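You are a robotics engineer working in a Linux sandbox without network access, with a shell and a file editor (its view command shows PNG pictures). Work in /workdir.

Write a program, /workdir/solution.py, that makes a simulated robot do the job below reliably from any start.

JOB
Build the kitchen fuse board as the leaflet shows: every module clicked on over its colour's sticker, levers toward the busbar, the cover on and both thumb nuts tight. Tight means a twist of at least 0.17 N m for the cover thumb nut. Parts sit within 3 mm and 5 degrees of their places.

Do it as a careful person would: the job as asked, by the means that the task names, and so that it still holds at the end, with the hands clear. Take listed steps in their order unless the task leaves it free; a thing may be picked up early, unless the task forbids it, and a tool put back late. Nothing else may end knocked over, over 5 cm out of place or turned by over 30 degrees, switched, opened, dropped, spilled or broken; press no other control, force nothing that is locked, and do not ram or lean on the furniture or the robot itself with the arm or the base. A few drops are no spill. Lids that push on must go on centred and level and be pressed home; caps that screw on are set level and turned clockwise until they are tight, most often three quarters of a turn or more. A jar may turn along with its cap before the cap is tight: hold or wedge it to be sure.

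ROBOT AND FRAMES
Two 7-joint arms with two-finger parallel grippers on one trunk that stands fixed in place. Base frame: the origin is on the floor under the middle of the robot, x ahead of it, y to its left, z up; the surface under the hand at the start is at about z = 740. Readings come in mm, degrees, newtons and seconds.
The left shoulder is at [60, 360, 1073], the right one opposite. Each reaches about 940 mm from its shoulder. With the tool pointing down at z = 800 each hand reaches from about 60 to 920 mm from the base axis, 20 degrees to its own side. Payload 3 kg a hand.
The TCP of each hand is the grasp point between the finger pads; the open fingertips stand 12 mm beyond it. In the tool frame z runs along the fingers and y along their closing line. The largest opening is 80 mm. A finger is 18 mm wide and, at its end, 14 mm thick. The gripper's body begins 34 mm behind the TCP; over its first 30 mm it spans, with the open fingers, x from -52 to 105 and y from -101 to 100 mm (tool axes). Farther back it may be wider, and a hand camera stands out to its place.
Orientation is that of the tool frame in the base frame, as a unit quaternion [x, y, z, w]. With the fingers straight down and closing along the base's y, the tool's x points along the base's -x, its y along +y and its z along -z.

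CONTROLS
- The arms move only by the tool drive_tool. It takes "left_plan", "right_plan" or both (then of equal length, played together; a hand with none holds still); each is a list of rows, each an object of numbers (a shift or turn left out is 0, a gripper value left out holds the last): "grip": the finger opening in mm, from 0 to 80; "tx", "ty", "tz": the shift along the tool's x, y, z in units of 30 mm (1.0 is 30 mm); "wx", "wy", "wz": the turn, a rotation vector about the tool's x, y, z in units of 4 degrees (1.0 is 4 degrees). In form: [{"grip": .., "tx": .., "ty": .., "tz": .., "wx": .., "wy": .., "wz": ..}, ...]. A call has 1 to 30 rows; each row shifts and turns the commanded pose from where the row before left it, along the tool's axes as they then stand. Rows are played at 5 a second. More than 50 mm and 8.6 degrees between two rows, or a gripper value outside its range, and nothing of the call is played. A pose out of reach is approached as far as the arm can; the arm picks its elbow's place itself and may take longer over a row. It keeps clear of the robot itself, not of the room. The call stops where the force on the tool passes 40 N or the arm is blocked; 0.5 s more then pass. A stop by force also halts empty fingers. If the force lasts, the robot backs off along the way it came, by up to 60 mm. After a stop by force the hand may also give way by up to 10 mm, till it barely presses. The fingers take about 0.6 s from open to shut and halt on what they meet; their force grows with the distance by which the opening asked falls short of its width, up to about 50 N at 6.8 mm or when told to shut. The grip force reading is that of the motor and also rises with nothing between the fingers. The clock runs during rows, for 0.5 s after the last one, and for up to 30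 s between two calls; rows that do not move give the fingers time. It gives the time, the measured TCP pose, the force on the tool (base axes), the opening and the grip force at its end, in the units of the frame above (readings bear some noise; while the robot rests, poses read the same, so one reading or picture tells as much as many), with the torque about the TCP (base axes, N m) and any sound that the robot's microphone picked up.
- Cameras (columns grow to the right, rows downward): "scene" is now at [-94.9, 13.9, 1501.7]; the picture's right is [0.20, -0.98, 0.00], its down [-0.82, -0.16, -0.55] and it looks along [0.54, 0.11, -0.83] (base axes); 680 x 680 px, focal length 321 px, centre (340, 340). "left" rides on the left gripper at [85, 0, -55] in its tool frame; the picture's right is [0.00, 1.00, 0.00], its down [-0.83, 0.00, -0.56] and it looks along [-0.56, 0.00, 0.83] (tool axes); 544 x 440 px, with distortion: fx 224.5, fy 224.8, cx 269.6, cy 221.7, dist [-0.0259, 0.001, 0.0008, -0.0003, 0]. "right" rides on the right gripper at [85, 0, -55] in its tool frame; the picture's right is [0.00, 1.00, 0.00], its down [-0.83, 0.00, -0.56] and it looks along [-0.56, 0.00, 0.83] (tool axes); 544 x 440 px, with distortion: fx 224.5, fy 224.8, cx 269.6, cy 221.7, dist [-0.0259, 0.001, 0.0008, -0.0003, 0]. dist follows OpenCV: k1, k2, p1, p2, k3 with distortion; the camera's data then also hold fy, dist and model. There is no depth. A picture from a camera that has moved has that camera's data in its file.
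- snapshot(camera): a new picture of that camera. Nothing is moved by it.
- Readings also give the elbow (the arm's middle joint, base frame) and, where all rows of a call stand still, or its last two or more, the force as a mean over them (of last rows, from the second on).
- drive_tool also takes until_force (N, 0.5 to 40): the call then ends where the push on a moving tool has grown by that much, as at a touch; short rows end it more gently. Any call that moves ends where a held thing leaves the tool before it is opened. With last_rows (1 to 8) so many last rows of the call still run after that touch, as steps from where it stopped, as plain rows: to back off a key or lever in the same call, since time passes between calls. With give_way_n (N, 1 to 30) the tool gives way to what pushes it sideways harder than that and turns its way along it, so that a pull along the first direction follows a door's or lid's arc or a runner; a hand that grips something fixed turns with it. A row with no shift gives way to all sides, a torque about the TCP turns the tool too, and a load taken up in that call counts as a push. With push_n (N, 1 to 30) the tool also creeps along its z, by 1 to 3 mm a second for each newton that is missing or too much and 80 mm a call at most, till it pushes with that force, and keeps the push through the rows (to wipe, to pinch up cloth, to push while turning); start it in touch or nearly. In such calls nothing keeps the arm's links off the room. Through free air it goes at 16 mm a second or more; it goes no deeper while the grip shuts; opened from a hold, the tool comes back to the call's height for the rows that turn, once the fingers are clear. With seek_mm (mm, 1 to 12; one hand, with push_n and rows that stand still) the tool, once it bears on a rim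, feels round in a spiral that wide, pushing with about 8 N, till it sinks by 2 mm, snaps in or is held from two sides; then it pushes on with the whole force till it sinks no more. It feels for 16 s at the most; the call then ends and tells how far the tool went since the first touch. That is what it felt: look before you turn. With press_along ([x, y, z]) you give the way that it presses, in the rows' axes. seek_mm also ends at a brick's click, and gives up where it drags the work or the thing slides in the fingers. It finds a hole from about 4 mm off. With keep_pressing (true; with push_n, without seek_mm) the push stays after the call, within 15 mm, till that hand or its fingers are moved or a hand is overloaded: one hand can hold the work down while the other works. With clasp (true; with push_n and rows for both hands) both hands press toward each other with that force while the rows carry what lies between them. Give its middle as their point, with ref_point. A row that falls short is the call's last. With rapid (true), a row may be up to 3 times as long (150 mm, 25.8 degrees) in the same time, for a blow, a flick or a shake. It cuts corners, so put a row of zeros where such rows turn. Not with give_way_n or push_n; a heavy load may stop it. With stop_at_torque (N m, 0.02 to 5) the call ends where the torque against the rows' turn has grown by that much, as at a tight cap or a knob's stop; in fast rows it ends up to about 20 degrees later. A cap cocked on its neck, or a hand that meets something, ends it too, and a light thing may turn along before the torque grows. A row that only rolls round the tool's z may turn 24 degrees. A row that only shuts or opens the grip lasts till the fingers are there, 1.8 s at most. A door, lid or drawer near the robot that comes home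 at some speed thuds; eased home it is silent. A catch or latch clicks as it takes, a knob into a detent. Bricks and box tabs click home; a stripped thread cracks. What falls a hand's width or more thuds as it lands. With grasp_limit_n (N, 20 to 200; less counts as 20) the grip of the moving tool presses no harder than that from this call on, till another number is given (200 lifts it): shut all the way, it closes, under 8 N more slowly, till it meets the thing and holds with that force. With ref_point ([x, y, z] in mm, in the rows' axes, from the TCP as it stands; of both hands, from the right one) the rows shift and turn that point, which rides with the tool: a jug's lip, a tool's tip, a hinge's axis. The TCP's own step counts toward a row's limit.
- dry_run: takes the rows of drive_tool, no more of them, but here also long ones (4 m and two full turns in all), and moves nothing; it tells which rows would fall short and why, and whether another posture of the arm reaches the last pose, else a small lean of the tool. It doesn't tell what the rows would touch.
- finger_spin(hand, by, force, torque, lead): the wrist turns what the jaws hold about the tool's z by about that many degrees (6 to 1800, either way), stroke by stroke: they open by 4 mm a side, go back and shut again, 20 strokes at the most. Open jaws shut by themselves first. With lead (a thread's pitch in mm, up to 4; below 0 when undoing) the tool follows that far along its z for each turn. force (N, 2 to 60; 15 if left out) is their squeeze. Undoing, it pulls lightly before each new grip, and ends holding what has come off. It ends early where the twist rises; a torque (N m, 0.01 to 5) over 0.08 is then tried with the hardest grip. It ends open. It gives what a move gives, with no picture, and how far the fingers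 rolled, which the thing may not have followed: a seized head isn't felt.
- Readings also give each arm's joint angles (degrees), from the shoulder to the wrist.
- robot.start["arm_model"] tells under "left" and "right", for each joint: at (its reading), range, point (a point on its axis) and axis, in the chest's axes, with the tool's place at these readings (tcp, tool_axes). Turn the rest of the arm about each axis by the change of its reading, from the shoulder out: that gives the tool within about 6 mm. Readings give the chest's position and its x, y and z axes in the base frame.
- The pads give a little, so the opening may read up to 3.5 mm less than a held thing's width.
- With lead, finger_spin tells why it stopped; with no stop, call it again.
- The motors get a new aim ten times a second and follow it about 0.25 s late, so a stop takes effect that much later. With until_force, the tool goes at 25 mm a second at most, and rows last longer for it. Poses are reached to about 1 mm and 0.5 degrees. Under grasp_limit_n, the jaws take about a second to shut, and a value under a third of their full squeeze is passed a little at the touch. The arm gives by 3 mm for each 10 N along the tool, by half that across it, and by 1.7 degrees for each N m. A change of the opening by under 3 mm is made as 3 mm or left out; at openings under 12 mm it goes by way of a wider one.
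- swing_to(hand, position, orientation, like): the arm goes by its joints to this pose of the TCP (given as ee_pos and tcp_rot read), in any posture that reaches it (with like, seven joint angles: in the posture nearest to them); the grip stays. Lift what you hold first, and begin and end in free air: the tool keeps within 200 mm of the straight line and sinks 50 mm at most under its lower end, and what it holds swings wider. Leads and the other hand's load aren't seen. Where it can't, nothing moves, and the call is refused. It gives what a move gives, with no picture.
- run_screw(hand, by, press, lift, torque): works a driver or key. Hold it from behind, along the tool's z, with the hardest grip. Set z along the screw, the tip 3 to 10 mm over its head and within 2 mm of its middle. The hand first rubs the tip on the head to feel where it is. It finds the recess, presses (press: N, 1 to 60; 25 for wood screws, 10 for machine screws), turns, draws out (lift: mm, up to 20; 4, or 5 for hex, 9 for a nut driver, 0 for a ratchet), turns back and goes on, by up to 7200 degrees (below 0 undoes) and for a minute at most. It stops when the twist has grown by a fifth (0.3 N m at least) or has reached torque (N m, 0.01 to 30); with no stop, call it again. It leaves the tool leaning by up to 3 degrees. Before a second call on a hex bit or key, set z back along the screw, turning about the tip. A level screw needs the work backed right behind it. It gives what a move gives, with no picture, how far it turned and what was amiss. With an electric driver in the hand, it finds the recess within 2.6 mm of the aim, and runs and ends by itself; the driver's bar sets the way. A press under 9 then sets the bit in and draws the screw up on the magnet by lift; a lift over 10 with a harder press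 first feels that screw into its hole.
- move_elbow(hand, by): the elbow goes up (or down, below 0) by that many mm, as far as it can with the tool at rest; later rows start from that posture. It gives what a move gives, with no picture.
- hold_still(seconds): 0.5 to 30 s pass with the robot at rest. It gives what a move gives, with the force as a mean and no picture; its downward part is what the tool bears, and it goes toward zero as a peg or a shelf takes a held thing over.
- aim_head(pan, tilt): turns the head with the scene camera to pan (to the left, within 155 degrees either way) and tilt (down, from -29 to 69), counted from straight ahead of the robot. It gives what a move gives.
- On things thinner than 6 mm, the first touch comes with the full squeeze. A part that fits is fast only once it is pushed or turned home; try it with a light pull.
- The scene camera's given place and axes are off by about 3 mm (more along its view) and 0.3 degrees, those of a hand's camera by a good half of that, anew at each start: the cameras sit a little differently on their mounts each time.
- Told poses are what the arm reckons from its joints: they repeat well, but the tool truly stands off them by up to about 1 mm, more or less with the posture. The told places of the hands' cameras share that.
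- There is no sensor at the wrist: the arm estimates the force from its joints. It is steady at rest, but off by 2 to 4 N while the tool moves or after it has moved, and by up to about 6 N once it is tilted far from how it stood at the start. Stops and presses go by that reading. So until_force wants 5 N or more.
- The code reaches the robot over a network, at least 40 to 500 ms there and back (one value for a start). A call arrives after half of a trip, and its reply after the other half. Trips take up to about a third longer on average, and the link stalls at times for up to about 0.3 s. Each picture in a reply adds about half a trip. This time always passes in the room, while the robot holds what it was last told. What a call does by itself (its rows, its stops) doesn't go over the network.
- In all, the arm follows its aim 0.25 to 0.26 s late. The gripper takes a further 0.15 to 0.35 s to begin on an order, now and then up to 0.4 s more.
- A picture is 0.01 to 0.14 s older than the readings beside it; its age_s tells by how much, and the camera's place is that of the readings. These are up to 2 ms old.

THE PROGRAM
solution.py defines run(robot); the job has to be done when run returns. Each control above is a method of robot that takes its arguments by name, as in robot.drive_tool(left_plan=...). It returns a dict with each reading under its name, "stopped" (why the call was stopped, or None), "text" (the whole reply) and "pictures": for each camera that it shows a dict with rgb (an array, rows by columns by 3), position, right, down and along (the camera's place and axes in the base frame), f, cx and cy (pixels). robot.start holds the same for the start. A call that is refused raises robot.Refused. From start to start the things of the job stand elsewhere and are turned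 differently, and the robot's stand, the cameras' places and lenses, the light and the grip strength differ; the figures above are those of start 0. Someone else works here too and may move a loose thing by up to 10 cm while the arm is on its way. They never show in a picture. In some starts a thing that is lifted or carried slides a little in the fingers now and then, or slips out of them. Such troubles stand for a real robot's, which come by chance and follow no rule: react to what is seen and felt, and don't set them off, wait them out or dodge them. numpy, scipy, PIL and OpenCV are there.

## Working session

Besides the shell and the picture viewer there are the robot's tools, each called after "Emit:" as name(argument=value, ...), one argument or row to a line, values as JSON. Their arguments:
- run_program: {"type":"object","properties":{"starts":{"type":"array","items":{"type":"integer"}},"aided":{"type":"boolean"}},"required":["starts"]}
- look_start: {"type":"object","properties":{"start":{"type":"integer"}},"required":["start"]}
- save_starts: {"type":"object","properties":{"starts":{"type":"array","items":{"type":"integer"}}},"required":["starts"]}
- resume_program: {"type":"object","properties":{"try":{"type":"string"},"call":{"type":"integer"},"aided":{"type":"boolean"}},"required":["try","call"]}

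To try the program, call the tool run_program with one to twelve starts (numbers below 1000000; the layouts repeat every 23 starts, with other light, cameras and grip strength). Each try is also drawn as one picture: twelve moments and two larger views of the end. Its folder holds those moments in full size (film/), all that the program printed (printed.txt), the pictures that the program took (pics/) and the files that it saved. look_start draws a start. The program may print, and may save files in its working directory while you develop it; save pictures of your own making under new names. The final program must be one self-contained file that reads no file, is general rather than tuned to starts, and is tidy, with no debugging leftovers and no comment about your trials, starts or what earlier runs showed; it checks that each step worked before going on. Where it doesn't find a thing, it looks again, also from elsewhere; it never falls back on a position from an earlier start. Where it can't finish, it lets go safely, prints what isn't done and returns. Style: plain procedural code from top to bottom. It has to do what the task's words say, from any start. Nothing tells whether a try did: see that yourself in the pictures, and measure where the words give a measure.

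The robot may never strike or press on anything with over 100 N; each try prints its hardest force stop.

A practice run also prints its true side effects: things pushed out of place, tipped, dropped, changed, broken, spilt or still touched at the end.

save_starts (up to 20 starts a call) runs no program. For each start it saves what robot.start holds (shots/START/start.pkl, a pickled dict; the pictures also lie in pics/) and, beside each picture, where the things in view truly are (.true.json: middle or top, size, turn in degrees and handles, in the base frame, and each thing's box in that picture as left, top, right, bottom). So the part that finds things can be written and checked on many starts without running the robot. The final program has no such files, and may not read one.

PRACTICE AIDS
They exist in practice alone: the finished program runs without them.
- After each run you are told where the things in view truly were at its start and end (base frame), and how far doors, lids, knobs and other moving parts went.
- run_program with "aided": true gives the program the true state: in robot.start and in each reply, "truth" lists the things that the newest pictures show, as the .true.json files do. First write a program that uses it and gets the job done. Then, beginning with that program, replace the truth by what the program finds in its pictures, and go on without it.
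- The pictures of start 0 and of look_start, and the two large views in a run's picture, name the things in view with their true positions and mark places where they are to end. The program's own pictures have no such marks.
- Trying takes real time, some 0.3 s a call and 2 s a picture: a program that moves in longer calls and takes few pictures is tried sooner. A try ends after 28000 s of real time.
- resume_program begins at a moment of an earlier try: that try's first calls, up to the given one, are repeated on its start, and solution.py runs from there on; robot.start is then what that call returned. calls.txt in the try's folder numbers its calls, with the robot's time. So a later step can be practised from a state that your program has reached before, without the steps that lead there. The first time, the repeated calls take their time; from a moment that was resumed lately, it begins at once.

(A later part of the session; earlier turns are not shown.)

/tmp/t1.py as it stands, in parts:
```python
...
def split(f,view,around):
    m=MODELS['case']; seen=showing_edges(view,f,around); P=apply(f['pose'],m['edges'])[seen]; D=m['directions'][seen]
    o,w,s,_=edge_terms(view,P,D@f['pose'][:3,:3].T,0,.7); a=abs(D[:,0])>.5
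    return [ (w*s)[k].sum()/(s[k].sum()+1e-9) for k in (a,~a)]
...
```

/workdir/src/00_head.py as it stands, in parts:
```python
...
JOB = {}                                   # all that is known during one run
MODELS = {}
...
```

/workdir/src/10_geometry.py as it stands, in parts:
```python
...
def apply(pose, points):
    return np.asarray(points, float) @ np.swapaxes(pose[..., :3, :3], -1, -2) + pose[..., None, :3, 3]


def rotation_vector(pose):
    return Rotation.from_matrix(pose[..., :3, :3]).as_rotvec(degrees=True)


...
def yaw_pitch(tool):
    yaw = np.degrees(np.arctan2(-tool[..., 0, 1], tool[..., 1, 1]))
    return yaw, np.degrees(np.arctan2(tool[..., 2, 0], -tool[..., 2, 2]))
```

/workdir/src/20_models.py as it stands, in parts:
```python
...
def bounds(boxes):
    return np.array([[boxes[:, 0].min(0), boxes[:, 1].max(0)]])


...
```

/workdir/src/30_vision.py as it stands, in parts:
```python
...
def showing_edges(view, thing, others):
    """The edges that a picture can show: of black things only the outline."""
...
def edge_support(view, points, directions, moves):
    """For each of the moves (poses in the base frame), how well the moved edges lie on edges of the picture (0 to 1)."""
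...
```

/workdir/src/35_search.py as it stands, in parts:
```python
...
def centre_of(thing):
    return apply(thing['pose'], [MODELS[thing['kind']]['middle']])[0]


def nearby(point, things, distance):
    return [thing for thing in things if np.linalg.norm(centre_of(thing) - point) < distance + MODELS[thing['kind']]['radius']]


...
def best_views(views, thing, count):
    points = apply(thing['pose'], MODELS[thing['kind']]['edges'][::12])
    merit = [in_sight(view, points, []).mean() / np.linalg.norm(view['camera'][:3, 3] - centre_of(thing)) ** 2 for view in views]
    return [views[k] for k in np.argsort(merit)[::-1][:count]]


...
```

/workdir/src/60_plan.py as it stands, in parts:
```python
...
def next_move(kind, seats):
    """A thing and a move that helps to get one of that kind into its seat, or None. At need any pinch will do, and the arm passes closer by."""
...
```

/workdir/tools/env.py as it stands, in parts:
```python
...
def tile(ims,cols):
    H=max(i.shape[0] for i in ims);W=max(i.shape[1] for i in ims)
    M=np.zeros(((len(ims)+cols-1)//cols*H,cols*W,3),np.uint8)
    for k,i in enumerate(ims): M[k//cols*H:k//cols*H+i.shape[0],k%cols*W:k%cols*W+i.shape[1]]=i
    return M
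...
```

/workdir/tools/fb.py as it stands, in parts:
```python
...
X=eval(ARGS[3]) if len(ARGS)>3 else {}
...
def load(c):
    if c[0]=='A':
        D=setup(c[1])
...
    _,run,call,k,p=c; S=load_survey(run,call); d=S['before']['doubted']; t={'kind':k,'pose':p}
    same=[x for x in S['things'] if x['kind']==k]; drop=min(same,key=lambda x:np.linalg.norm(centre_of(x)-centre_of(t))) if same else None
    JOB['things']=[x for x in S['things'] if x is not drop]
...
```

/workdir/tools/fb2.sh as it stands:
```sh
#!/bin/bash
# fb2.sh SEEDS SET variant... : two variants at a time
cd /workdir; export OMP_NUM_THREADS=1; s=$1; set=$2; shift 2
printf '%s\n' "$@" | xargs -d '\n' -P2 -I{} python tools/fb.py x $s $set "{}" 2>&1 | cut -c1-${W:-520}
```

```bash
cd /workdir; cat src/35_search.py; cat tools/fb.py
```

```text
# ---------------------------------------------------------------- finding things

def chroma(image):
    logs = np.log(image.astype(np.float32) + 12)
    return logs[..., ::2] - logs[..., 1:2]


def ground_grid(low, high, step):
    return np.stack(np.meshgrid(np.arange(low[0], high[0], step), np.arange(low[1], high[1], step), [JOB['table']]), -1)[:, :, 0]


def balance(hand, views):
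    """Learns how white and the table look in this hand's camera."""
    ground = ground_grid((220, -250), (900, 250), 6).reshape(-1, 3)
    pixels = np.concatenate([view['image'][tuple(project(view, ground[in_sight(view, ground, [])])[0].astype(int).T[::-1])]
                             for view in views if view['hand'] == hand])
    tints = chroma(pixels)
    level = np.where(pixels.max(1) < 248, pixels.min(1), 0)
    white = np.median(tints[level >= np.percentile(level, 93)], 0)
    table = np.median(tints[np.linalg.norm(tints - white, axis=1) > 0.12], 0)
    for _ in range(3):
        table = tints[np.linalg.norm(tints - table, axis=1) < 0.07].mean(0)
    JOB['tints'][hand] = white, table - white


def like(tints, hue, shares, width, leeway=0.0):
    """How near the tints are to some share of the hue. With leeway, warmer or cooler light matters less."""
    squeeze = np.float32(np.eye(2) - leeway * np.outer(WARMTH, WARMTH))
    tints, hue = tints @ squeeze, np.float32(hue) @ squeeze
    share = np.clip(tints @ hue / (hue @ hue), *shares)
    return np.exp(-0.5 * ((tints - share[..., None] * hue) ** 2).sum(2) / width ** 2)


def memberships(view):
    """For each pixel, how much it looks like each of COLOURS (0 to 255)."""
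    if 'colours' not in view:
        white, table = JOB['tints'][view['hand']]
        image = cv2.GaussianBlur(view['image'], (0, 0), 0.6)
        tint, level = chroma(image) - white, image.max(2).astype(np.float32)
        strength = np.linalg.norm(tint, axis=2)

        tabletop, plain = like(tint, table, (0.75, 1.6), 0.065, 0.6), like(tint, table, (-0.2, 0.1), 0.07, 0.5)
        level /= np.median(level[tabletop > 0.5]) if (tabletop > 0.5).mean() > 0.03 else 0.6 * np.median(level)
        layers = [tabletop * (1 - plain) * np.clip(level * 8 - 0.8, 0, 1), plain * np.clip(level * 2 - 0.7, 0, 1),
                  plain * np.clip(level * 4 - 0.8, 0, 1) * np.clip(2.6 - level, 0.4, 1),
                  like(tint, table, (-0.4, 0.2), 0.14) * np.clip(2.0 - level * 2, 0.15, 1)]
        layers += [like(tint, HUES[name], (0.4, 1.5), 0.04 + 0.16 * strength) * np.clip(strength * 8 - 0.8, 0, 1) * (1 - tabletop)
                   for name in COLOURS[4:]]
        view['colours'] = (255 * np.dstack(layers)).astype(np.uint8)
    return view['colours']


def open_pixels(view):
    """For each pixel the cosine of its ray against straight down, and 0 where the hand is in the way."""
    rows, columns = np.indices(view['image'].shape[:2])
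    rays = np.dstack([(columns - view['centre'][0]) / view['focal'], (rows - view['centre'][1]) / view['focal'], 0 * rows + 1])
    steep = np.clip(-rays @ view['camera'][2, :3] / np.linalg.norm(rays, axis=2), 0, 1).astype(np.float32)
    steep[BODY_ROW:] = 0
    for box in grown(finger_boxes(view['gap']), 1.5):
        outline = project(view, apply(view['tool'], corners(box)))[0]
        cv2.fillConvexPoly(steep, cv2.convexHull(outline.astype(np.int32)), 0)
    return steep


def plane_picture(view, image, low, size, step, height):
    """The image as it falls on a level grid at that height over the table."""
    to_camera = np.linalg.inv(view['camera'])[:3] @ np.array([[step, 0, low[0]], [0, step, low[1]], [0, 0, JOB['table'] + height], [0, 0, 1]])
    lens = np.array([[view['focal'], 0, view['centre'][0]], [0, view['focal'], view['centre'][1]], [0, 0, 1]])
    return cv2.warpPerspective(image, lens @ to_camera, size, flags=cv2.INTER_LINEAR | cv2.WARP_INVERSE_MAP)


def colour_volume(views, low, high):
    """How well the views agree on each colour, at each place over a patch of the table."""
    size = tuple(int(n) for n in np.ceil((np.array(high) - low) / CELL))
    layered = []
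    for view in views:
        weight = open_pixels(view) ** 4
        stack = (np.dstack([memberships(view), np.full(weight.shape, 255, np.uint8)]) * weight[..., None]).astype(np.uint8)
        layered.append([np.ascontiguousarray(stack[..., k:k + 4]) for k in (0, 4, 8)])
    volume = np.zeros((LAYERS, size[1], size[0], len(COLOURS)), np.uint8)
    for layer in range(LAYERS):
        total = np.zeros((size[1], size[0], 12), np.uint16)
        for view, images in zip(views, layered):
            total += np.dstack([plane_picture(view, image, low, size, CELL, layer * LAYER) for image in images])
        volume[layer] = total[..., :-1] * (255 / (total[..., -1:] + np.float32(8)))
    return {'values': volume, 'low': np.array(low, float)}


def resting(kind, turn):
    """The pose of a thing that is turned so and rests on the plane z = 0, with its middle over the origin."""
    pose = frame(turn=ON_TEETH if kind == 'busbar' and turn == ENDS[1] else turn) @ frame(-MODELS[kind]['middle'])
    return raised(pose, -apply(pose, corners(MODELS[kind]['boxes']))[:, 2].min())


def turns_near(thing):
    """The six ways of resting, the nearest to the thing's pose first."""
    return sorted(UPRIGHT + SIDES + ENDS + TOP, key=lambda turn: -frame(turn=turn)[2, :3] @ thing['pose'][2, :3])


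def turn_of(thing):
    return turns_near(thing)[0]


def over_table(pose, boxes):
    return apply(pose, corners(boxes))[:, 2].min() - JOB['table']


def in_case(thing):
    return bool(JOB['case']) and (abs(apply(np.linalg.inv(JOB['case']['pose']), [centre_of(thing)])[0, :2]) < np.add(CASE, 2)).all()


def rests_flat(thing):
    """Whether the thing stands on the table alone, on one of its six sides."""
    squarely = resting(thing['kind'], turn_of(thing))[2, :3] @ thing['pose'][2, :3] > np.cos(np.radians(5))
    return squarely and not ('fallen' in thing and in_case(thing)) and abs(over_table(thing['pose'], MODELS[thing['kind']]['boxes'])) < 4


def level(thing):
    """The thing's pose without the small errors of height and tilt that pictures leave."""
    rest = resting(thing['kind'], turn_of(thing))
    turn = thing['pose'] @ np.linalg.inv(rest)
    return flat(*centre_of(thing)[:2], JOB['table'], np.degrees(np.arctan2(turn[1, 0], turn[0, 0]))) @ rest


def from_above(model, pose, half):
    """Heights and colours of a thing at that pose, on a millimetre grid about the origin."""
    steps = np.arange(-half, half) + 0.5
    heights, paints = np.zeros((2, 2 * half, 2 * half), np.uint8)
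    for row, y in enumerate(steps):
        starts = apply(np.linalg.inv(pose), np.c_[steps, 0 * steps + y, 0 * steps + 200])
        enter, leave = passage(starts, -pose[2, :3], model['boxes'])
        tops = np.where(enter < leave, 200 - enter + 0.001 * np.arange(enter.shape[1]), 0)
        heights[row], paints[row] = tops.max(1).round(), model['colours'][tops.argmax(1)] * tops.any(1)
    return heights, paints


def template(kind, turn):
    """Points on a resting thing's top with their colours, and points just beside it that must not have those colours."""
    model = MODELS[kind]
    if turn not in model.setdefault('templates', {}):
        pose, half = resting(kind, turn), int(model['radius']) + 10
        heights, paints = from_above(model, pose, half)
        points, colours, weights, anchor = [], [], [], None
        for paint in sorted(set(paints.ravel()) - {0}, key=lambda c: (c > 3, (paints == c).sum() if c > 3 else -int(c))):
            mask = (paints == paint).astype(np.uint8)
            depth = cv2.distanceTransform(mask, cv2.DIST_L2, 3)
            tops = cv2.dilate(heights * mask, np.ones((11, 11), np.uint8))
            beside = (tops > 0) & (cv2.dilate(mask, np.ones((5, 5), np.uint8)) == 0) & (heights <= tops + 1)
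            for area, levels, sign in ((depth >= min(1.9, depth.max()), heights, 1.0), (beside, tops, -0.7)):
                rows, columns = np.nonzero(area)
                count = int(np.clip(mask.sum() ** 0.5, 6, 40))
                chosen = np.random.default_rng(0).permutation(len(rows))[:count]
                points += [(columns[k] + 0.5 - half, rows[k] + 0.5 - half, levels[rows[k], columns[k]]) for k in chosen]
                colours += [paint] * len(chosen)
                weights += [sign * count ** -0.4] * len(chosen)
            if anchor is None or paint > 3 and depth.max() > 1.8:
                row, column = np.unravel_index(depth.argmax(), depth.shape)
                anchor = np.array([column + 0.5 - half, row + 0.5 - half, 0]), int(round(heights[row, column] / LAYER)), paint
        rows, columns = np.nonzero(abs(cv2.distanceTransform((paints == 0).astype(np.uint8), cv2.DIST_L2, 3) - 7) < 1)
        chosen = np.random.default_rng(0).permutation(len(rows))[:16]
        points += [(columns[k] + 0.5 - half, rows[k] + 0.5 - half, min(8, heights.max())) for k in chosen]
        colours += [0] * len(chosen)
        weights = np.float32(weights + [0.4 * np.clip(weights, 0, None).sum() / len(chosen)] * len(chosen))
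        model['templates'][turn] = (np.array(points) - anchor[0], np.array(colours), weights / weights.clip(0).sum() / 255,
                                    frame(-anchor[0]) @ pose, anchor[1:])
    return model['templates'][turn]


def proposals(volume, kind, turn, allowed, count):
    """The best places for a thing resting that way."""
    points, colours, weights, pose, (layer, paint) = template(kind, turn)
    values = volume['values']
    likeness = (values[min(layer, LAYERS - 1), :, :, paint] * allowed).ravel()
    cells = np.argsort(-likeness.astype(int), kind='stable')[:6000 if paint <= 3 else 1500]
    cells = cells[likeness[cells] > 25].astype(np.int32)
    rows, columns = np.divmod(cells, values.shape[2])
    period = 360 if turn not in UPRIGHT else 1 if kind == 'nut' else 180 if kind in TWO_WAY else 360
    yaws = np.arange(0, period, min(10, 220 / MODELS[kind]['radius']))
    scores = np.zeros((len(yaws), len(cells)), np.float32)
    for k, yaw in enumerate(yaws):
        x, y, z = np.round(apply(flat(0, 0, 0, yaw), points) / [CELL, CELL, LAYER]).astype(np.int32).T
        offsets = (((np.minimum(z, LAYERS - 1) * values.shape[1] + y) * values.shape[2] + x) * len(COLOURS) + colours).astype(np.int32)
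        scores[k] = values.take(cells[:, None] * len(COLOURS) + offsets, mode='clip') @ weights
    found, visits = [], np.zeros(len(cells))
    while len(found) < count and scores.size and scores.max() > 0.1:
        k, cell = np.unravel_index(scores.argmax(), scores.shape)
        x, y = volume['low'] + CELL * np.array([columns[cell], rows[cell]])
        found.append({'kind': kind, 'pose': flat(x, y, JOB['table'], yaws[k]) @ pose, 'match': float(scores[k, cell])})
        near = np.hypot(rows - rows[cell], columns - columns[cell]) < 6
        visits += near
        scores[np.ix_(abs(wrap(yaws - yaws[k])) < 35, near)] = 0
        scores[:, visits >= (2 if kind == 'grommet' else 4)] = 0
    return found


def colour_match(thing, views, others):
    """How well the faces that the views show have the model's colours (0 to 1)."""
    model = MODELS[thing['kind']]
    points, normals = apply(thing['pose'], model['faces'][::3]), model['normals'][::3] @ thing['pose'][:3, :3].T
    sums, areas = np.zeros((2, len(COLOURS)))
    for view in views:
        rays = view['camera'][:3, 3] - points
        facing = (normals * rays).sum(1) / np.linalg.norm(rays, axis=1)
        seen = np.flatnonzero(facing > 0.2)
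        seen = seen[in_sight(view, points[seen], [thing, *others])]
        columns, rows = np.round(project(view, points[seen])[0]).astype(int).T
        paints = model['paints'][::3][seen]
        shaded = np.where(paints == 1, 2, paints)
        likeness = np.maximum(memberships(view)[rows, columns, paints], memberships(view)[rows, columns, shaded]) / 255
        np.add.at(sums, paints, likeness * facing[seen])
        np.add.at(areas, paints, facing[seen])
    return (sums / (areas + 1e-9)) @ areas ** 0.4 / ((areas ** 0.4).sum() + 1e-9)


def centre_of(thing):
    return apply(thing['pose'], [MODELS[thing['kind']]['middle']])[0]


def nearby(point, things, distance):
    return [thing for thing in things if np.linalg.norm(centre_of(thing) - point) < distance + MODELS[thing['kind']]['radius']]


def overlaps(thing, others):
    """Whether the thing takes up room that another one has. Only one that leans may reach over a rim, and the cover is hollow."""
    for other in nearby(centre_of(thing), others, MODELS[thing['kind']]['radius']):
        for one, two in ((thing, other), (other, thing)):
            model, boxes = MODELS[one['kind']], MODELS[two['kind']]['boxes']
            points = apply(np.linalg.inv(two['pose']) @ one['pose'], (model['faces'] - 2.5 * model['normals'])[::5])
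            if rests_flat(one) and rests_flat(two):
                boxes = bounds(boxes)
            elif {one['kind'], two['kind']} == {'case', 'cover'}:
                continue
            if (holder(points, grown(boxes, -1.0)) >= 0).mean() > 0.08:
                return True
    return False


def best_views(views, thing, count):
    points = apply(thing['pose'], MODELS[thing['kind']]['edges'][::12])
    merit = [in_sight(view, points, []).mean() / np.linalg.norm(view['camera'][:3, 3] - centre_of(thing)) ** 2 for view in views]
    return [views[k] for k in np.argsort(merit)[::-1][:count]]


def ways_to_rest(kind):
    """The usual ways, and those that a fall may leave it in."""
    if kind in ('case', 'cover', 'nut'):
        return UPRIGHT, []
    count = 1 if kind in TWO_WAY else 2
    fallen, on_end = (ENDS, []) if kind == 'busbar' else (SIDES[:count], ENDS[:count])
    return UPRIGHT + fallen, on_end + [tuple(share * angle for angle in turn) for turn in fallen for share in LEANS]


def rated(thing, views, others, credit):
    """The thing, fitted to the views that show it best, with a merit for how well it fits."""
    chosen, around = best_views(views, thing, 5), nearby(centre_of(thing), others, 120)
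    if not rests_flat(thing):
        thing = fit(thing, chosen, np.array([3, 3, 2, 4, 4, 5]), around, blurs=(4, 3, 3, 2, 2, 1.5, 1, 0.7, 0.7)[3 * ('fallen' in thing):])
    if rests_flat(thing):
        thing = fit(dict(thing, pose=level(thing)), chosen, np.array([3, 3, 0.3, 0.05, 0.05, 5]), around)
    elif 'fallen' not in thing:
        credit *= 0.85 if abs(over_table(thing['pose'], MODELS[thing['kind']]['boxes'])) < 4 else 0.4
    thing['colour'] = colour_match(thing, chosen, around)
    return dict(thing, merit=credit * thing['match'] ** 0.5 * thing['colour'] * thing['sharpness'])


def candidates(volume, views, kind, others, free, count):
    """Places where a thing of that kind may be, fitted and rated. Falls are reckoned with only on looking again."""
    usual, after_fall = ways_to_rest(kind)
    tried = []
    for turn in usual:
        tried += [thing for thing in proposals(volume, kind, turn, free, 8 * count - 2) if not overlaps(thing, others)][:6 * count - 3]
    if JOB['things']:
        rims = cv2.dilate(free, np.ones((21, 21), np.uint8))
        fallen = [thing for turn in after_fall for thing in proposals(volume, kind, turn, rims, 2 * count) if not overlaps(thing, others)]
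        tried += sorted(fallen, key=lambda thing: -thing['match'])[:4 * count + 3]
    least = 0.35 * max((thing['match'] for thing in tried), default=0)
    return [rated(thing, views, others, 0.85 if kind == 'busbar' and turn_of(thing) not in UPRIGHT else 1)
            for thing in tried if thing['match'] > least]


def search(volume, views, kinds, trusted):
    """One thing for each of the kinds, as far as they are seen. Those trusted are also tried where they were."""
    found = []
    for group in SEARCH_ORDER:
        wanted, free = [kind for kind in kinds if kind in group], JOB['over table'].copy()
        if 'case' not in group:
            free &= 1 - cv2.morphologyEx((volume['values'][0, :, :, 0] < 50).astype(np.uint8), cv2.MORPH_OPEN, np.ones((50, 50), np.uint8))
        free[:, max(0, int((FARTHEST - volume['low'][0]) / CELL)):] = 0
        for other in found:
            cv2.fillConvexPoly(free, footprint(other, volume['low'], CELL), 0)
        fitted = [thing for kind in dict.fromkeys(wanted) for thing in candidates(volume, views, kind, found, free, wanted.count(kind))]
        fitted += [rated(thing, views, found, 1.15) for thing in trusted if thing['kind'] in wanted]
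        JOB.setdefault('debug', []).extend(fitted)  #dev
        for thing in sorted(fitted, key=lambda thing: -thing['merit']):
            if thing['kind'] in wanted and thing['merit'] > LEAST_MERIT and not overlaps(thing, found):
                wanted.remove(thing['kind'])
                found.append(thing)
    return found


def table_outline(volume):
    """The cells of the volume's grid that lie over the table."""
    top = cv2.morphologyEx((volume['values'][0, :, :, 0] > 128).astype(np.uint8), cv2.MORPH_OPEN, np.ones((7, 7), np.uint8))
    labels = cv2.connectedComponents(cv2.dilate(top, np.ones((21, 21), np.uint8)))[1] * top
    sizes = np.bincount(labels.ravel())[1:]
    large = np.isin(labels, np.flatnonzero(sizes > 0.1 * sizes.max()) + 1).astype(np.uint8)
    return cv2.fillConvexPoly(np.zeros_like(top), cv2.convexHull(cv2.findNonZero(large)), 1)
# fb.py PART SEED SET "dict(...)" : fallen benchmark with the variant in exp2/fallen.py
import sys; ARGS=sys.argv[1:]; sys.argv=['x']
exec(open('/workdir/tools/tf3.py').read())
_s=open('/workdir/tools/sv.py').read().split('\n'); exec('\n'.join(l for l in _s if not l.startswith('exec(')))
X=eval(ARGS[3]) if len(ARGS)>3 else {}
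exec(open(X.get('src','/workdir/exp2/fallen.py')).read()); note=lambda *a:0
def cases():
    for f in FILES:
        yield f.split('start')[1].replace('/drop','_')[:-4],('A',f)
    for run,c,k,p in pickle.load(open('view/bench.pkl','rb')): yield run[1:3]+run[-2:]+'_%d'%c,('B',run,c,k,p)
def load(c):
    if c[0]=='A':
        D=setup(c[1])
        return D and (D['lost']['kind'],D['lost'],D['views'],D['views'],JOB['things'],D['thing'])
    _,run,call,k,p=c; S=load_survey(run,call); d=S['before']['doubted']; t={'kind':k,'pose':p}
    same=[x for x in S['things'] if x['kind']==k]; drop=min(same,key=lambda x:np.linalg.norm(centre_of(x)-centre_of(t))) if same else None
    JOB['things']=[x for x in S['things'] if x is not drop]
    return k,dict(S['before'].get('left last',d),kind=k),S['views'][16:],S['views'],JOB['things'],t
NEAR='24_0072 24_0117 24_0183 24_0481 25_0278 26_0480 26_0738 27_0542 27_0589 27_0674 28_0808 29_0976 30_1078 31_1168 32_0634 32_0726 32_0769 33_0713 33_0758 33_0802 33_0846 34_0860 34_0901 35_1152 3836_1291 3836_1364 3837_444 3838_394 3839_503 3841_1727 3847_1338 3841_779 3841_1160 3844_889 4082_1152 4082_1225'.split()
C=[c for c in cases() if (c[0] in NEAR if ARGS[2]=='in' else c[0] not in NEAR if ARGS[2]=='out' else any(a in c[0] for a in ARGS[2].split(',')))]
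ok=n=0; t0=time.time(); bad=[]; gaps=[]
for i,(name,c) in enumerate(C):
    if ARGS[0]!='x' and i%2!=int(ARGS[0]): continue
    L=load(c)
    if not L: continue
    kind,near,close,views,others,true=L
    for seed in eval(ARGS[1]+','):
        JOB['surveys']=seed; n+=1
        R=[r for r in (rated(r,views,others,1.15) for r in fallen(near,close,others)) if not overlaps(r,others)]
        if not R: bad.append(name+' none'); continue
        r=max(R,key=lambda r:r['merit']); e=miss(r,true); ok+=e<4
        wrong=[x['merit'] for x in R if np.linalg.norm(centre_of(x)-centre_of(true))>25]
        if e<4: gaps.append((round(float(r['merit']),2),round(float(max(wrong,default=0)),2)))
        else: bad.append('%s %s s%.2f m%.2f d%.0f e%.0f'%(name,kind[:5],r['match']/2,r['merit'],np.linalg.norm(centre_of(r)-centre_of(true)),e))
print(X,ok,'of',n,'%.0fs each;'%((time.time()-t0)/n),'; '.join(bad),sorted(gaps,key=lambda g:g[0]-g[1])[:4])
```

```bash
cd /workdir; cat src/90_run.py src/80_handle.py; cat tools/tplan.py | head -40
```

```text
# ---------------------------------------------------------------- the job

def begin(robot):
    start = robot.start
    chest = frame(start['chest position'])
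    chest[:3, :3] = np.array(start['chest axes']).T
    mount = frame(CAMERA_AT, (0, CAMERA_LEAN, 0)) @ frame(turn=(0, 0, 90))
    JOB.update({'robot': robot, 'reply': start, 'arms': start['arm_model'], 'chest': chest, 'mounts': dict.fromkeys(SIDE, mount),
                'tints': {}, 'table': 740.0, 'things': [], 'load': None, 'hand': 'left', 'sounds': '', 'surveys': 0, 'leeway': 0,
                'pinches': {}, 'to do': steps()})
    for kind, blocks in kind_blocks().items():
        build_model(kind, blocks)


def carry_out(thing, option):
    """Makes one move and leaves the hand empty. Gives 'moved', 'seated', 'failed', or 'stuck' where no new try can help."""
    expected = thing['pose']
    if not take(thing, option):
        return 'failed' if expected[:3, 0] @ thing['pose'][:3, 0] > 0 else 'moved'
    if 'seat' in option:
        outcome = insert(thing, option['seat'])
    else:
        outcome = 'moved' if set_down(option['goal'], option['gap']) else 'failed'
    if JOB['load']:
        put_back(option['gap'])
    return outcome


def doubted_thing(kind, choice):
    """What to look for from close by after a setback: the thing itself if it was seen well, else one where a thing last left the hand."""
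    thing = choice[0] if choice else next((thing for thing in JOB['things'] if thing['kind'] == kind), None)
    if thing and thing['merit'] > SURE_MERIT or 'left last' not in JOB:
        return thing
    aside = flat(0, 0, 0, 137 * JOB['surveys']) @ frame((70, 0, 0))
    return {'kind': kind, 'pose': frame(centre_of(JOB['left last']) + aside[:3, 3])}


def install(kind, seats):
    """Gets a thing of that kind into its seat, looking round anew after each failure; True once it is there."""
    JOB['failed'], setbacks = [], 0
    for _ in range(30):
        choice = JOB['case'] and next_move(kind, seats)
        log_choice(kind, choice)  #dev
        start = choice and (choice[1]['hand'], choice[0]['pose'] @ choice[1]['grasp'])
        outcome = carry_out(*choice) if choice else 'failed'
        if outcome not in ('seated', 'moved'): print(JOB['calls'], kind[:7], outcome[:4], end='; ')  #dev
        if outcome == 'failed':
            setbacks += 1 if choice else 2
            if setbacks > 9:
                break
            JOB['failed'] += [start] if choice else []
            checkpoint(doubted_thing(kind, choice))  #dev
            survey(doubted_thing(kind, choice))
        elif outcome != 'moved':
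            return outcome == 'seated'
    return False


def run(robot):
    if not resumed(robot):  #dev
        begin(robot)
        survey()
    checkpoint()  #dev
    while JOB['to do'] and install(*JOB['to do'][0]):
        JOB['to do'].pop(0)
        checkpoint()  #dev
    for hand in sorted(SIDE, key=lambda hand: hand != JOB['hand']):
        park(hand)
    if JOB['to do']:
        print('Not done:', ', '.join(kind for kind, _ in JOB['to do']))
    else:
        print('The fuse board is built and both nuts are tight.')

# ---------------------------------------------------------------- taking, carrying and setting down

def seen_again(thing, view, doubt):
    """Finds the thing within doubt (mm) of its place and notes its pose; gives that as the view shows it, or None if it is gone or turned round."""
    around, shifts = nearby(centre_of(thing), others_than(thing), 200), np.arange(-doubt, doubt + 0.1)
    starts = likely_poses(thing, view, around, np.eye(3), (shifts, shifts, [0], [0], [0], shifts[::2]), 2)
    if not starts:
        return thing['pose']
    poses, tilt = [thing['pose'], *starts, starts[0] @ flat(0, 0, 0, 180)], 0.1 if rests_flat(thing) else 0.7
    fits = [fit(dict(thing, pose=pose), [view], np.array([2, 2, 0.5, tilt, tilt, 4]), around) for pose in poses]
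    merits = [fitted['sharpness'] * (0.2 + 0.8 * colour_match(fitted, [view], around)) for fitted in fits]
    best = np.argmax(np.multiply(merits, (1.1, 1, 1, 0.8)))
    log_fit('seen', view, thing, fits[best], around, merits)  #dev
    if merits[best] < 0.1:
        return None
    thing['pose'] = level(fits[best]) if rests_flat(thing) else fits[best]['pose']
    return fits[best]['pose'] if best < 3 else None


def take(thing, option):
    """Looks at the thing from close by and grips it; True if it is in the hand."""
    hand = option['hand']
    use(hand)
    set_grip(hand, option['gap'])
    if not travel(hand, raised(thing['pose'] @ option['grasp'], 90)) or seen_again(thing, look(hand), 8) is None:
        return False
    seen = seen_again(thing, look(hand), 2) if move(hand, raised(thing['pose'] @ option['grasp'], 28)) else None
    goal = None if seen is None else seen @ option['grasp']
    if goal is not None and settle(hand, raised(goal, 22), 1) and lower(hand, goal, 0, 9) < 1.5 and settle(hand, goal):
        set_grip(hand, 0)
        x, _, z = (np.linalg.inv(goal) @ tool_now(hand))[:3, 3]
        note('gripped', opening(hand), 'of', option['width'], 'off', (np.linalg.inv(goal) @ tool_now(hand))[:3, 3])  #dev
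        if -3.5 - option.get('play', 0) < opening(hand) - option['width'] < 2 + option.get('play', 0) / 2:
            grasp = option['grasp'] @ frame((x, 0, z))
            JOB['load'] = dict(thing, pose=tool_now(hand) @ np.linalg.inv(grasp), grasp=grasp, width=option['width'], opening=opening(hand))
            return True
        set_grip(hand, option['gap'])
    move(hand, raised(tool_now(hand), 60))
    return False


def held():
    """The load where the hand has it now."""
    return dict(JOB['load'], pose=tool_now(JOB['hand']) @ np.linalg.inv(JOB['load']['grasp']))


def see_load(view, refine):
    """Finds the load between the fingers. Unless it is to be refined, its pose is changed only after a slide."""
    load, axes = JOB['load'], view['tool'][:3, :3]
    start = dict(load, pose=view['tool'] @ np.linalg.inv(load['grasp']))
    around, small = nearby(centre_of(start), standing(), 100), load['kind'] in ('grommet', 'nut')
    if showing_edges(view, start, around).sum() < 0.6 * showing_edges(view, start, []).sum():
        return
    freedom = np.array([1.5, 0.4, 1.5, 2 if load['kind'] == 'cover' else 0.3, 0.3 if small else 0.6, 0.3])
    spans = (np.arange(-9, 9.1), [0], np.arange(-3, 15.1), [0], [0] if small else np.arange(-10, 10.1, 2), [0])
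    tries = [(start['pose'], freedom * [0.7, 1, 0.7, 1, 0.3, 0.5]), *((pose, freedom) for pose in likely_poses(start, view, around, axes, spans, 3))]
    fits = [fit(dict(start, pose=pose), [view], free, around, blurs=(1.5, 1, 1, 0.7, 0.7), axes=axes) for pose, free in tries]
    merits = [fitted['sharpness'] * min(fitted['samples'], fits[0]['samples']) for fitted in fits]
    best = np.argmax(merits * np.r_[1.15, np.ones(len(fits) - 1)])
    log_fit('load', view, start, fits[best], around, [fitted['sharpness'] for fitted in fits])  #dev
    if refine or best:
        load['grasp'] = np.linalg.inv(fits[best]['pose']) @ view['tool']


def let_go(gap):
    """Opens the fingers and notes where the load is left."""
    for thing in JOB['things']:
        if thing['number'] == JOB['load']['number']:
            thing['pose'] = level(held())
            JOB['left last'] = dict(thing)
    set_grip(JOB['hand'], gap)
    JOB['load'] = None


def set_down(place, gap):
    """Stands the load at that pose on the table; True if it got there."""
    hand = JOB['hand']
    if not travel(hand, raised(place @ JOB['load']['grasp'], 30)) or load_gone():
        return False
    see_load(look(hand), True)
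    goal = place @ JOB['load']['grasp']
    move(hand, raised(goal, 12))
    lower(hand, goal, -4)
    note('set down at %.1f' % (tool_now(hand) - goal)[2, 3], 'over table %.1f %.1f' % (over_table(tool_now(hand), finger_boxes(opening(hand))), over_table(tool_now(hand), body_boxes())))  #dev
    if load_gone():
        return False
    let_go(gap)
    move(hand, raised(tool_now(hand), 40))
    return True


def put_back(gap):
    """Empties the hand: what it still holds goes back where it came from, or else to an open place."""
    hand, load = JOB['hand'], JOB['load']
    spots = free_spots(obstacles(standing()), MODELS[load['kind']]['radius'])[:4]
    set_grip(hand, 0)
    note('put back', opening(hand))  #dev
    for x, y in [centre_of(load)[:2], *(spot[:2] for spot in spots)]:
        load['opening'] = opening(hand)
        if load['opening'] < 2.5 or set_down(frame((*((x, y) - centre_of(load)[:2]), 0)) @ load['pose'], gap):
            break
    else:
        lower(hand, raised(tool_now(hand), JOB['table'] - tool_now(hand)[2, 3]), 12)
    if JOB['load']:
        let_go(gap)
    move(hand, raised(tool_now(hand), 40))
exec(open('/workdir/tools/env.py').read())
for f in sys.argv[2:]:
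    scene_of(f); T0=time.time(); s=f.split('start')[1]; total=0; low=[]
    build_model('case',kind_blocks()['case'])
    for kind,seats in steps():
        out=[]; t0=time.time()
        for k in range(8):
            c=next_move(kind,seats)
            if not c: out.append('NO PLAN'); th=next((t for t in JOB['things'] if t['kind']==kind),None); break
            th,o=c; total+=1
            JOB['hand']=o['hand']; a=yaw_pitch(th['pose']@o['grasp']); b=yaw_pitch(o['goal']@o['grasp'])
            out.append(('' if th['kind']==kind else 'CLEAR '+th['kind']+' ')+'%s s%d %s y%d p%d>y%d p%d g%d w%.0f'%(o['hand'][0],o.get('site',9),o['grasp'][:3,3].round(0).astype(int),*np.round(a),*np.round(b),o['gap']-o['width'],o['worth'])+('' if 'seat' in o else ' @%d,%d'%tuple(o['goal'][:2,3])))
            th['pose']=o['goal']
            if 'seat' in o: break
        if th: JOB['things']=others_than(th)
        add_to_case(kind,seats[0])
        if sys.argv[1]=='v' or len(out)>3 or 'NO PLAN' in out: print(s,' %-13s %.1fs'%(kind,time.time()-t0),' | '.join(out))
        elif 'CLEAR' in ''.join(out): low.append(kind)
    print(s,'total',round(time.time()-T0),'moves',total,'clearing for',low)
```

```bash
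cd /workdir; cat src/85_insert.py
```

```text
# ---------------------------------------------------------------- putting things into the case

def see_case(view, hiding):
    """Corrects the case's pose from the view, in which that thing hides a part of it; False if the case is not there."""
    case = JOB['case']
    around = [hiding, *nearby(centre_of(case), others_than(case, hiding), 200)]
    fitted = fit(case, [view], np.array([3, 3, 0.8, 0.15, 0.15, 2]), around, blurs=(4, 3, 2, 1.5, 1, 0.7, 0.7))
    log_fit('case', view, case, fitted, around, [])  #dev
    if fitted['sharpness'] < 0.27:
        return False
    case['pose'], JOB['case as seen'] = level(fitted), fitted['pose']
    return True


def sight(refine):
    """Looks at load and case together; False if one of them is gone."""
    if load_gone():
        return False
    view = look(JOB['hand'])
    see_load(view, refine)
    return see_case(view, held())


def tool_for(pose):
    """The tool's pose that brings the load to that pose in the case."""
    return JOB['case as seen'] @ pose @ JOB['load']['grasp']


def bring_over(seat):
    """Brings the load by sight to just above where it begins to enter its seat, on a way that keeps off its neighbours."""
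    hand, kind = JOB['hand'], JOB['load']['kind']
    place, least, height = aside(kind, seat, 3), ENTRY.get(kind, 6) + 4, HOVER - 3
    wide = frame((2 * outward(seat), 2.5, 0)) @ place if on_rail(kind) else place
    JOB['case as seen'] = JOB['case']['pose']
    if not travel(hand, tool_for(raised(wide, HOVER))):
        return False
    for _ in range(3):
        if not sight(True) or not settle(hand, tool_for(raised(wide, height)), 1):
            break
        height = lower(hand, tool_for(wide), least, 9)
        if height < least + 2:
            return sight(False) and settle(hand, tool_for(raised(place, least)), 0.4)
        note('blocked', height)  #dev
        height += 15
        move(hand, raised(tool_now(hand), 15))
    return False


def enter_rail(seat):
    """Lets the load down astride the rail, feeling for it if need be; True if it got there."""
    hand, kind = JOB['hand'], JOB['load']['kind']
    for shift in (0, 0.8, -0.8, 1.6, -1.6, 2.4, -2.4):
        goal = tool_for(aside(kind, frame((0, shift, 0)) @ seat, 3))
        if shift:
            settle(hand, raised(goal, 9), 0.4)
        height = lower(hand, goal, 1.5)
        rep('lowered %.1f' % shift, goal)  #dev
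        if height < 3.5:
            return True
    return False


def click_on(seat):
    """Slides the load along the rail to its place and presses; True once it snaps on. A snap after a pop may be a neighbour's."""
    hand, along, others = JOB['hand'], JOB['case']['pose'][:3, 0], min(heard('snap'), heard('pop'))
    for place in (aside(JOB['load']['kind'], seat, GAP), *(frame((outward(seat) * gap, 0, 0)) @ seat for gap in (0, 1.6, -1))):
        shift = along @ (tool_for(place) - tool_now(hand))[:3, 3]
        if heard('snap') > others or load_gone() or not move(hand, frame(along * shift) @ tool_now(hand), step=1):
            break
        press(hand, PRESS)
        if heard('snap') and heard('pop') >= heard('snap'):
            press(hand, PRESS)
        rep('pressed', tool_for(seat))  #dev
    return heard('snap') > others


def seek(hand, width):
    """Feels round in a spiral for a way down."""
    call('drive_tool', **{hand + '_plan': [{}] * 3}, push_n=9, seek_mm=width, press_along=(-tool_now(hand)[2, :3]).tolist())


def enter_socket(seat):
    """Lets the load down into its seat, feeling for it if need be; True if it went in. A nut has to rest on its thread."""
    hand, kind = JOB['hand'], JOB['load']['kind']
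    goal, lowest = tool_for(seat), 1 if kind == 'nut' else LET_GO.get(kind, 0)
    inside = (lowest + ENTRY[kind]) / 2 + 3 * (kind == 'nut')
    if lower(hand, goal, lowest) > inside:
        rep('lowered', goal)  #dev
        seek(hand, 3)
    rep('entered', goal)  #dev
    x, y, height = (tool_now(hand) - goal)[:3, 3]
    return height <= inside and (kind != 'nut' or height > 4 and np.hypot(x, y) < 4)


def hang_cover(seat):
    """Brings the cover down until the finger in its window is just above the modules, from where it is to sink onto the studs."""
    hand, goal = JOB['hand'], tool_for(seat)
    least = MODULE_TOP + 1.5 + FINGERTIP - (seat @ JOB['load']['grasp'])[2, 3]
    settle(hand, raised(goal, max(least, lower(hand, goal, least))), 0.35)
    rep('hung', goal)  #dev
    return not load_gone()


def poke(hand, point, most):
    """Presses on that point of the case with the shut fingertips; gives the height over it at which they bear."""
    tool = tool_now(hand)
    tip = apply(tool, [(-np.clip(100 * tool[2, 0], -9, 9), 0, FINGERTIP)])[0]
    goal = frame(apply(JOB['case as seen'], [point])[0] - tip) @ tool
    move(hand, raised(tool, max(0, goal[2, 3] + 25 - tool[2, 3])))
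    set_grip(hand, 0)
    settle(hand, raised(goal, 25))
    height = lower(hand, goal, -4)
    if height > -3:
        height = press(hand, most) - goal[2, 3]
    rep('poked to %.1f' % height, goal)  #dev
    move(hand, raised(goal, 40))
    return height


def press_neighbours(seat):
    """Presses on the modules next to the seat until each that was heard to come off has snapped on again; True if all are down."""
    done = [x for colour, x, _ in RAIL if x <= seat[0, 3] or all(kind != colour + ' module' for kind, _ in JOB['to do'])]
    heights = [poke(JOB['hand'], (x, 12, MODULE_TOP), PRESS)
               for x in sorted(done, key=lambda x: abs(x - seat[0, 3] + 1))[:3] if heard('snap') <= heard('pop')]
    return heard('snap') > heard('pop') or max(heights) < 1


def seen_in_place(thing, seat, fast):
    """Looks at a thing that has been put in, twice if in doubt, and notes where it is. One felt to be fast has the benefit of the doubt."""
    hand, case = JOB['hand'], JOB['case']
    for _ in range(2):
        view = look(hand)
        see_case(view, dict(thing, pose=case['pose'] @ seat))
        place = JOB['case as seen'] @ seat
        fitted = fit(dict(thing, pose=place), [view], np.full(6, 2.0), [case])
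        miss, thing['pose'] = np.linalg.inv(place) @ fitted['pose'], fitted['pose']
        log_fit('after', view, dict(thing, pose=place), fitted, [case], [])  #dev
        note('   seated', miss[:3, 3], rotation_vector(miss))  #dev
        near = (abs(miss[:3, 3]) < (3, 3, 5 if thing['kind'] == 'nut' else 3.5)).all() and np.linalg.norm(rotation_vector(miss)) < 5
        if fitted['samples'] < 20 or near and fitted['sharpness'] > 0.18:
            return True
        move(hand, raised(tool_now(hand), 25))
    return fast and fitted['sharpness'] < 0.4


def cover_on_case(thing, seat):
    """The pose, in the case, at which the cover is seen to lie on it, or None."""
    view, case, shifts = look(JOB['hand']), JOB['case'], np.arange(-15, 15.1, 1.5)
    see_case(view, dict(thing, pose=case['pose'] @ raised(seat, 8)))
    place = JOB['case as seen'] @ seat
    starts = [raised(place, height) for height in (0, 8, 17)]
    starts += likely_poses(dict(thing, pose=starts[2]), view, [case], case['pose'][:3, :3], (shifts, shifts, [0], [0], [0], shifts / 2), 3)
    fits = [fit(dict(thing, pose=pose), [view], np.array([2, 2, 3, 3, 2, 1]), [case], axes=case['pose'][:3, :3]) for pose in starts]
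    fitted = max(fits, key=lambda fitted: fitted['sharpness'])
    log_fit('cover', view, dict(thing, pose=place), fitted, [case], [fitted['sharpness'] for fitted in fits])  #dev
    return np.linalg.inv(JOB['case as seen']) @ fitted['pose'] if fitted['sharpness'] > 0.3 else None


def press_cover(thing, seat, yaw):
    """Bears on the cover at both sides of its window, and slides it into line if it has caught on the modules; True once it is down."""
    hand, bearing_on = JOB['hand'], hand_pose((0, 0, COVER + FINGERTIP), yaw)
    set_grip(hand, 70)
    for _ in range(5):
        lies = cover_on_case(thing, seat) if travel(hand, JOB['case']['pose'] @ raised(seat, 75) @ bearing_on) else None
        if lies is None:
            break
        thing['pose'] = JOB['case']['pose'] @ lies
        note('   cover lies', lies[:3, 3] - seat[:3, 3], rotation_vector(lies))  #dev
        start, goal = (JOB['case as seen'] @ pose @ bearing_on for pose in (flat(*lies[:2, 3], seat[2, 3], rotation_vector(lies)[2]), seat))
        settle(hand, raised(start, 35))
        height = lower(hand, start, -4, 8)
        rep('bears', goal)  #dev
        if height > 3:
            drive(hand, line(tool_now(hand), raised(goal, height), 0.7), push_n=8)
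            rep('slid', goal)  #dev
            seek(hand, 3)
            rep('sought', goal)  #dev
        height = tool_now(hand)[2, 3] - goal[2, 3]
        move(hand, raised(tool_now(hand), 60))
        if abs(height) <= 3:
            return True
    return False


def roll(hand, by, step, **options):
    """Turns the tool clockwise about its own axis."""
    count = min(30, int(abs(by) / step) + 1)
    call('drive_tool', **{hand + '_plan': [{'wz': float(by / count / 4)}] * count}, **options)


def free_stroke(hand, centre):
    """The yaws at which the longest stroke at that place begins and ends."""
    points = around(obstacles(standing()), centre, 60)
    middle = bearing(hand, frame(centre)) + SIDE[hand] * (EASY_LOW[6] + EASY_HIGH[6]) / 2
    yaws = middle + np.arange(120, -121, -10)
    tools = np.array([hand_pose(centre, yaw) for yaw in yaws])
    free = (reach(hand, tools, points) > 0) & [clearance(tool, body_boxes(), points) >= 7 for tool in tools]
    runs = np.split(np.arange(len(yaws)), np.flatnonzero(np.diff(free)) + 1)
    longest = max(runs, key=lambda run: free[run].sum())
    return yaws[longest[0]], yaws[longest[-1]]


def wind_back(hand, goal):
    """Turns the open fingers back round the nut."""
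    roll(hand, -wrap(np.diff([yaw_pitch(pose)[0] for pose in line_to(hand, goal)])).sum(), 20)
    move(hand, goal)


def screw_on(centre, width):
    """Turns the nut down, stroke by stroke, and slowly once it resists, until its twist has halted four strokes; gives the outcome."""
    hand, turned, halted, firm = JOB['hand'], 0, False, 0
    first, last = free_stroke(hand, centre)
    note('stroke', first, last)  #dev
    for _ in range(70):
        wind_back(hand, hand_pose(centre, first))
        set_grip(hand, 0)
        gripped, slow, yaw = abs(opening(hand) - width) < 3.5, halted, yaw_pitch(tool_now(hand))[0]
        if gripped and slow:
            roll(hand, 50, 2, stop_at_torque=TWIST + 0.1)
        elif gripped:
            roll(hand, max(first - last, 30), 8, stop_at_torque=TWIST, **({'push_n': 5} if turned < 400 else {}))
        halted, pull = 'torque' in str(JOB['reply']['stopped']), force_now(hand)
        turned += (yaw - yaw_pitch(tool_now(hand))[0] + 20) % 360 - 20
        firm = firm + halted if halted or slow else 0
        set_grip(hand, width + 2 * RELEASE)
        note('   turned %d' % turned, 'pull', pull - force_now(hand), 'halted', halted, firm)  #dev
        centre = centre + np.append(np.clip(0.08 * (pull - force_now(hand))[:2], -1, 1), 0)
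        if firm == 4 or not gripped or turned > 3600:
            break
    return 'seated' if firm == 4 else 'failed' if turned < 360 else 'stuck'


def put_in(seat):
    """Lets the load into its seat and presses it home if it is to snap in; True if that was felt or heard."""
    kind = JOB['load']['kind']
    if on_rail(kind):
        return enter_rail(seat) and click_on(seat)
    if kind == 'cover':
        return hang_cover(seat)
    if not enter_socket(seat):
        return False
    if kind.endswith('bar'):
        press(JOB['hand'], 25 if kind == 'busbar' else PRESS)
        rep('pressed', tool_for(seat))  #dev
    return heard('snap') > 0 or not kind.endswith(' bar')


def bring_in(seat):
    """Tries up to three times to get the load into its seat."""
    for _ in range(3):
        if load_gone() or not bring_over(seat):
            break
        if put_in(seat):
            return True
        note('FAILED')  #dev
        move(JOB['hand'], raised(tool_now(JOB['hand']), HOVER))
    return False


def insert(thing, seat):
    """Puts the load into its seat, lets go, makes it fast and checks it; gives the outcome as carry_out does."""
    hand, kind, load, JOB['sounds'] = JOB['hand'], thing['kind'], JOB['load'], ''
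    entered, middle = bring_in(seat), centre_of(held())
    if not entered and not (kind == 'cover' and load_gone() and np.linalg.norm((middle - centre_of(JOB['case']))[:2]) < 20):
        return 'failed'
    let_go(load['width'] + RELEASE * {'nut': 2, 'cover': 3}.get(kind, 1))
    outcome = screw_on(np.append(middle[:2], (JOB['case as seen'] @ seat)[2, 3] + NUT + 3), load['width']) if kind == 'nut' else 'seated'
    move(hand, raised(tool_now(hand), 45))
    if outcome != 'seated':
        return outcome
    if kind == 'cover' and not press_cover(thing, seat, yaw_pitch(load['grasp'])[0].round(-1)):
        return 'failed'
    if kind == 'grommet':
        height = poke(hand, apply(seat, [(0, 0, GROMMET)])[0], 30)
        set_grip(hand, 40)
        if height > 1.7:  # only its grooved end lets it all the way down
            thing['pose'] = JOB['case']['pose'] @ raised(seat, GROMMET + height) @ frame(turn=TOP[0])
            return 'moved'
    if on_rail(kind) and not press_neighbours(seat):
        return 'stuck'
    loose = kind in ('grommet', 'busbar')
    if not seen_in_place(thing, seat, not loose):
        return 'moved' if loose else 'stuck'
    JOB['things'] = others_than(thing)
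    add_to_case(kind, seat)
    return 'seated'
```

```bash
cd /workdir; export OMP_NUM_THREADS=1; cat > tools/gap.py <<'E'
import sys; sys.argv=['x','x','1','4082,35_1152,29_0976']
src=open('/workdir/tools/fb.py').read().split('ok=n=0')[0]
exec(src)
for name,c in C:
    kind,near,close,views,others,true=load(c)
    case=next(t for t in others if t['kind']=='case')
    rel=np.linalg.inv(case['pose'])@true['pose']
    print(name,kind,'centre in case',apply(rel,[MODELS[kind]['middle']])[0].round(1),'turn',rotation_vector(rel).round(0), 'size',np.diff(bounds(MODELS[kind]['boxes'])[0],axis=0))
    t=dict(true,kind=kind,fallen=True,merit=0.3,number=99,match=0.5)
    JOB['things']=[*others,t]; JOB['case']=case; JOB['failed']=[]
    try:
        seats=next(s for k,s in JOB['to do'] if k==kind)
        ch=next_move(kind,seats)
        print('  plan',ch and {k:(v if np.ndim(v)==0 else '') for k,v in ch[1].items()}, ch and yaw_pitch(t['pose']@ch[1]['grasp']))
    except Exception as e:
        import traceback; traceback.print_exc()
E
python tools/gap.py 2>&1 | tail -20 | cut -c1-300
```

```text
29_0976 end stop centre in case [-113.9   -0.4   24.1] turn [ -0. -18.   1.] size [[ 9. 48. 38.]]
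  plan {'worth': np.float64(24.40176235738749), 'grasp': '', 'width': np.float64(48.0), 'site': 0, 'gap': np.float64(57.0), 'hand': 'left', 'goal': ''} (np.float64(-178.11168185103597), np.float64(-17.847478448239936))
35_1152 end stop centre in case [-117.6  -34.2   32. ] turn [  12.  132. -107.] size [[ 9. 48. 38.]]
  plan {'worth': np.float64(14.398417227504945), 'grasp': '', 'width': np.float32(12.133968), 'play': np.float32(4.0446563), 'gap': np.float32(26.133968), 'hand': 'left', 'goal': ''} (np.float64(-80.00000000000004), np.float64(-45.000000000000014))
4082_331 neutral bar centre in case [ -21.9 -211.1    6.7] turn [ 15.  89. -15.] size [[13.8 54.  32.8]]
  plan {'worth': np.float64(25.65950626310238), 'grasp': '', 'width': np.float64(54.0), 'site': 0, 'gap': np.float64(68.0), 'hand': 'left', 'goal': ''} (np.float64(-18.858453144634616), np.float64(0.02165602544834446))
4082_1152 end stop centre in case [117.3   1.7  22.5] turn [ 0. -0. -0.] size [[ 9. 48. 38.]]
  plan {'worth': np.float64(23.56207630700787), 'grasp': '', 'width': np.float64(48.0), 'site': 0, 'gap': np.float64(62.0), 'hand': 'left', 'goal': ''} (np.float64(179.91068057877112), np.float64(36.94089562823511))
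4082_1225 end stop centre in case [117.    1.7  22.7] turn [-0. -0. -0.] size [[ 9. 48. 38.]]
  plan {'worth': np.float64(24.399894974825585), 'grasp': '', 'width': np.float64(48.0), 'site': 0, 'gap': np.float64(62.0), 'hand': 'left', 'goal': ''} (np.float64(179.91068057877112), np.float64(26.940895628235104))
```

```bash
cd /workdir; export OMP_NUM_THREADS=1; cat >> exp2/fallen.py <<'E'


def sharpened(thing, views, others, random):
    """Poses near the thing's at which its edges lie best on those of the pictures."""
    model, centre, sights = MODELS[thing['kind']], centre_of(thing), []
    for view in views:
        seen = np.flatnonzero(showing_edges(view, thing, others))
        if len(seen) > 10:
            some = seen[::len(seen) // 100 + 1]
            sights.append((len(seen), view, apply(thing['pose'], model['edges'][some]), model['directions'][some] @ thing['pose'][:3, :3].T))
    steps = np.zeros((1, 6))
    for size in X.get('sizes', (1, 0.5, 0.25)):
        steps = random.choice(steps, 3000) + size * random.normal(size=(3000, 6)) * (3, 3, 4, 8, 8, 8)
        moves = np.tile(np.eye(4), (len(steps), 1, 1))
        moves[:, :3, :3] = Rotation.from_rotvec(steps[:, 3:], degrees=True).as_matrix()
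        moves[:, :3, 3] = centre + steps[:, :3] - moves[:, :3, :3] @ centre
        best = np.argsort(-sum(count * edge_support(*sight, moves) for count, *sight in sights))[:30] if sights else [0]
        steps = steps[best]
    return dict(thing, pose=moves[best[0]] @ thing['pose'])


if X.get('pol'):
    plain_fallen = fallen
    def fallen(thing, views, others):
        things, random = plain_fallen(thing, views, others), np.random.default_rng(JOB['surveys'])
        return things + [sharpened(t, best_views(views, t, 5), nearby(centre_of(t), others, 120), random) for t in things[:X['pol']]]
E
time W=900 tools/fb2.sh 1,2,3 4082_1,35_1152,29_0976,33_0713 "dict()" "dict(pol=8)"
```

```text
{} 6 of 15 23s each; 29_0976 end s s0.18 m0.11 d61 e62; 29_0976 end s s0.18 m0.14 d61 e62; 29_0976 end s s0.15 m0.09 d7 e31; 4082_1152 end s s0.17 m0.15 d6 e7; 4082_1152 end s s0.18 m0.15 d5 e31; 4082_1152 end s s0.18 m0.17 d5 e31; 4082_1225 end s s0.15 m0.18 d4 e5; 4082_1225 end s s0.15 m0.20 d4 e5; 4082_1225 end s s0.15 m0.13 d7 e31 [(0.16, 0.07), (0.16, 0.07), (0.16, 0.05), (0.31, 0.0)]
{'pol': 8} 9 of 15 27s each; 29_0976 end s s0.18 m0.11 d61 e62; 29_0976 end s s0.18 m0.16 d60 e63; 29_0976 end s s0.15 m0.13 d49 e50; 4082_1152 end s s0.18 m0.19 d6 e31; 4082_1152 end s s0.18 m0.18 d6 e31; 4082_1225 end s s0.15 m0.14 d106 e107 [(0.21, 0.16), (0.16, 0.08), (0.16, 0.07), (0.16, 0.07)]
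real	6m39.411s
user	11m8.412s
sys	0m40.929s
```

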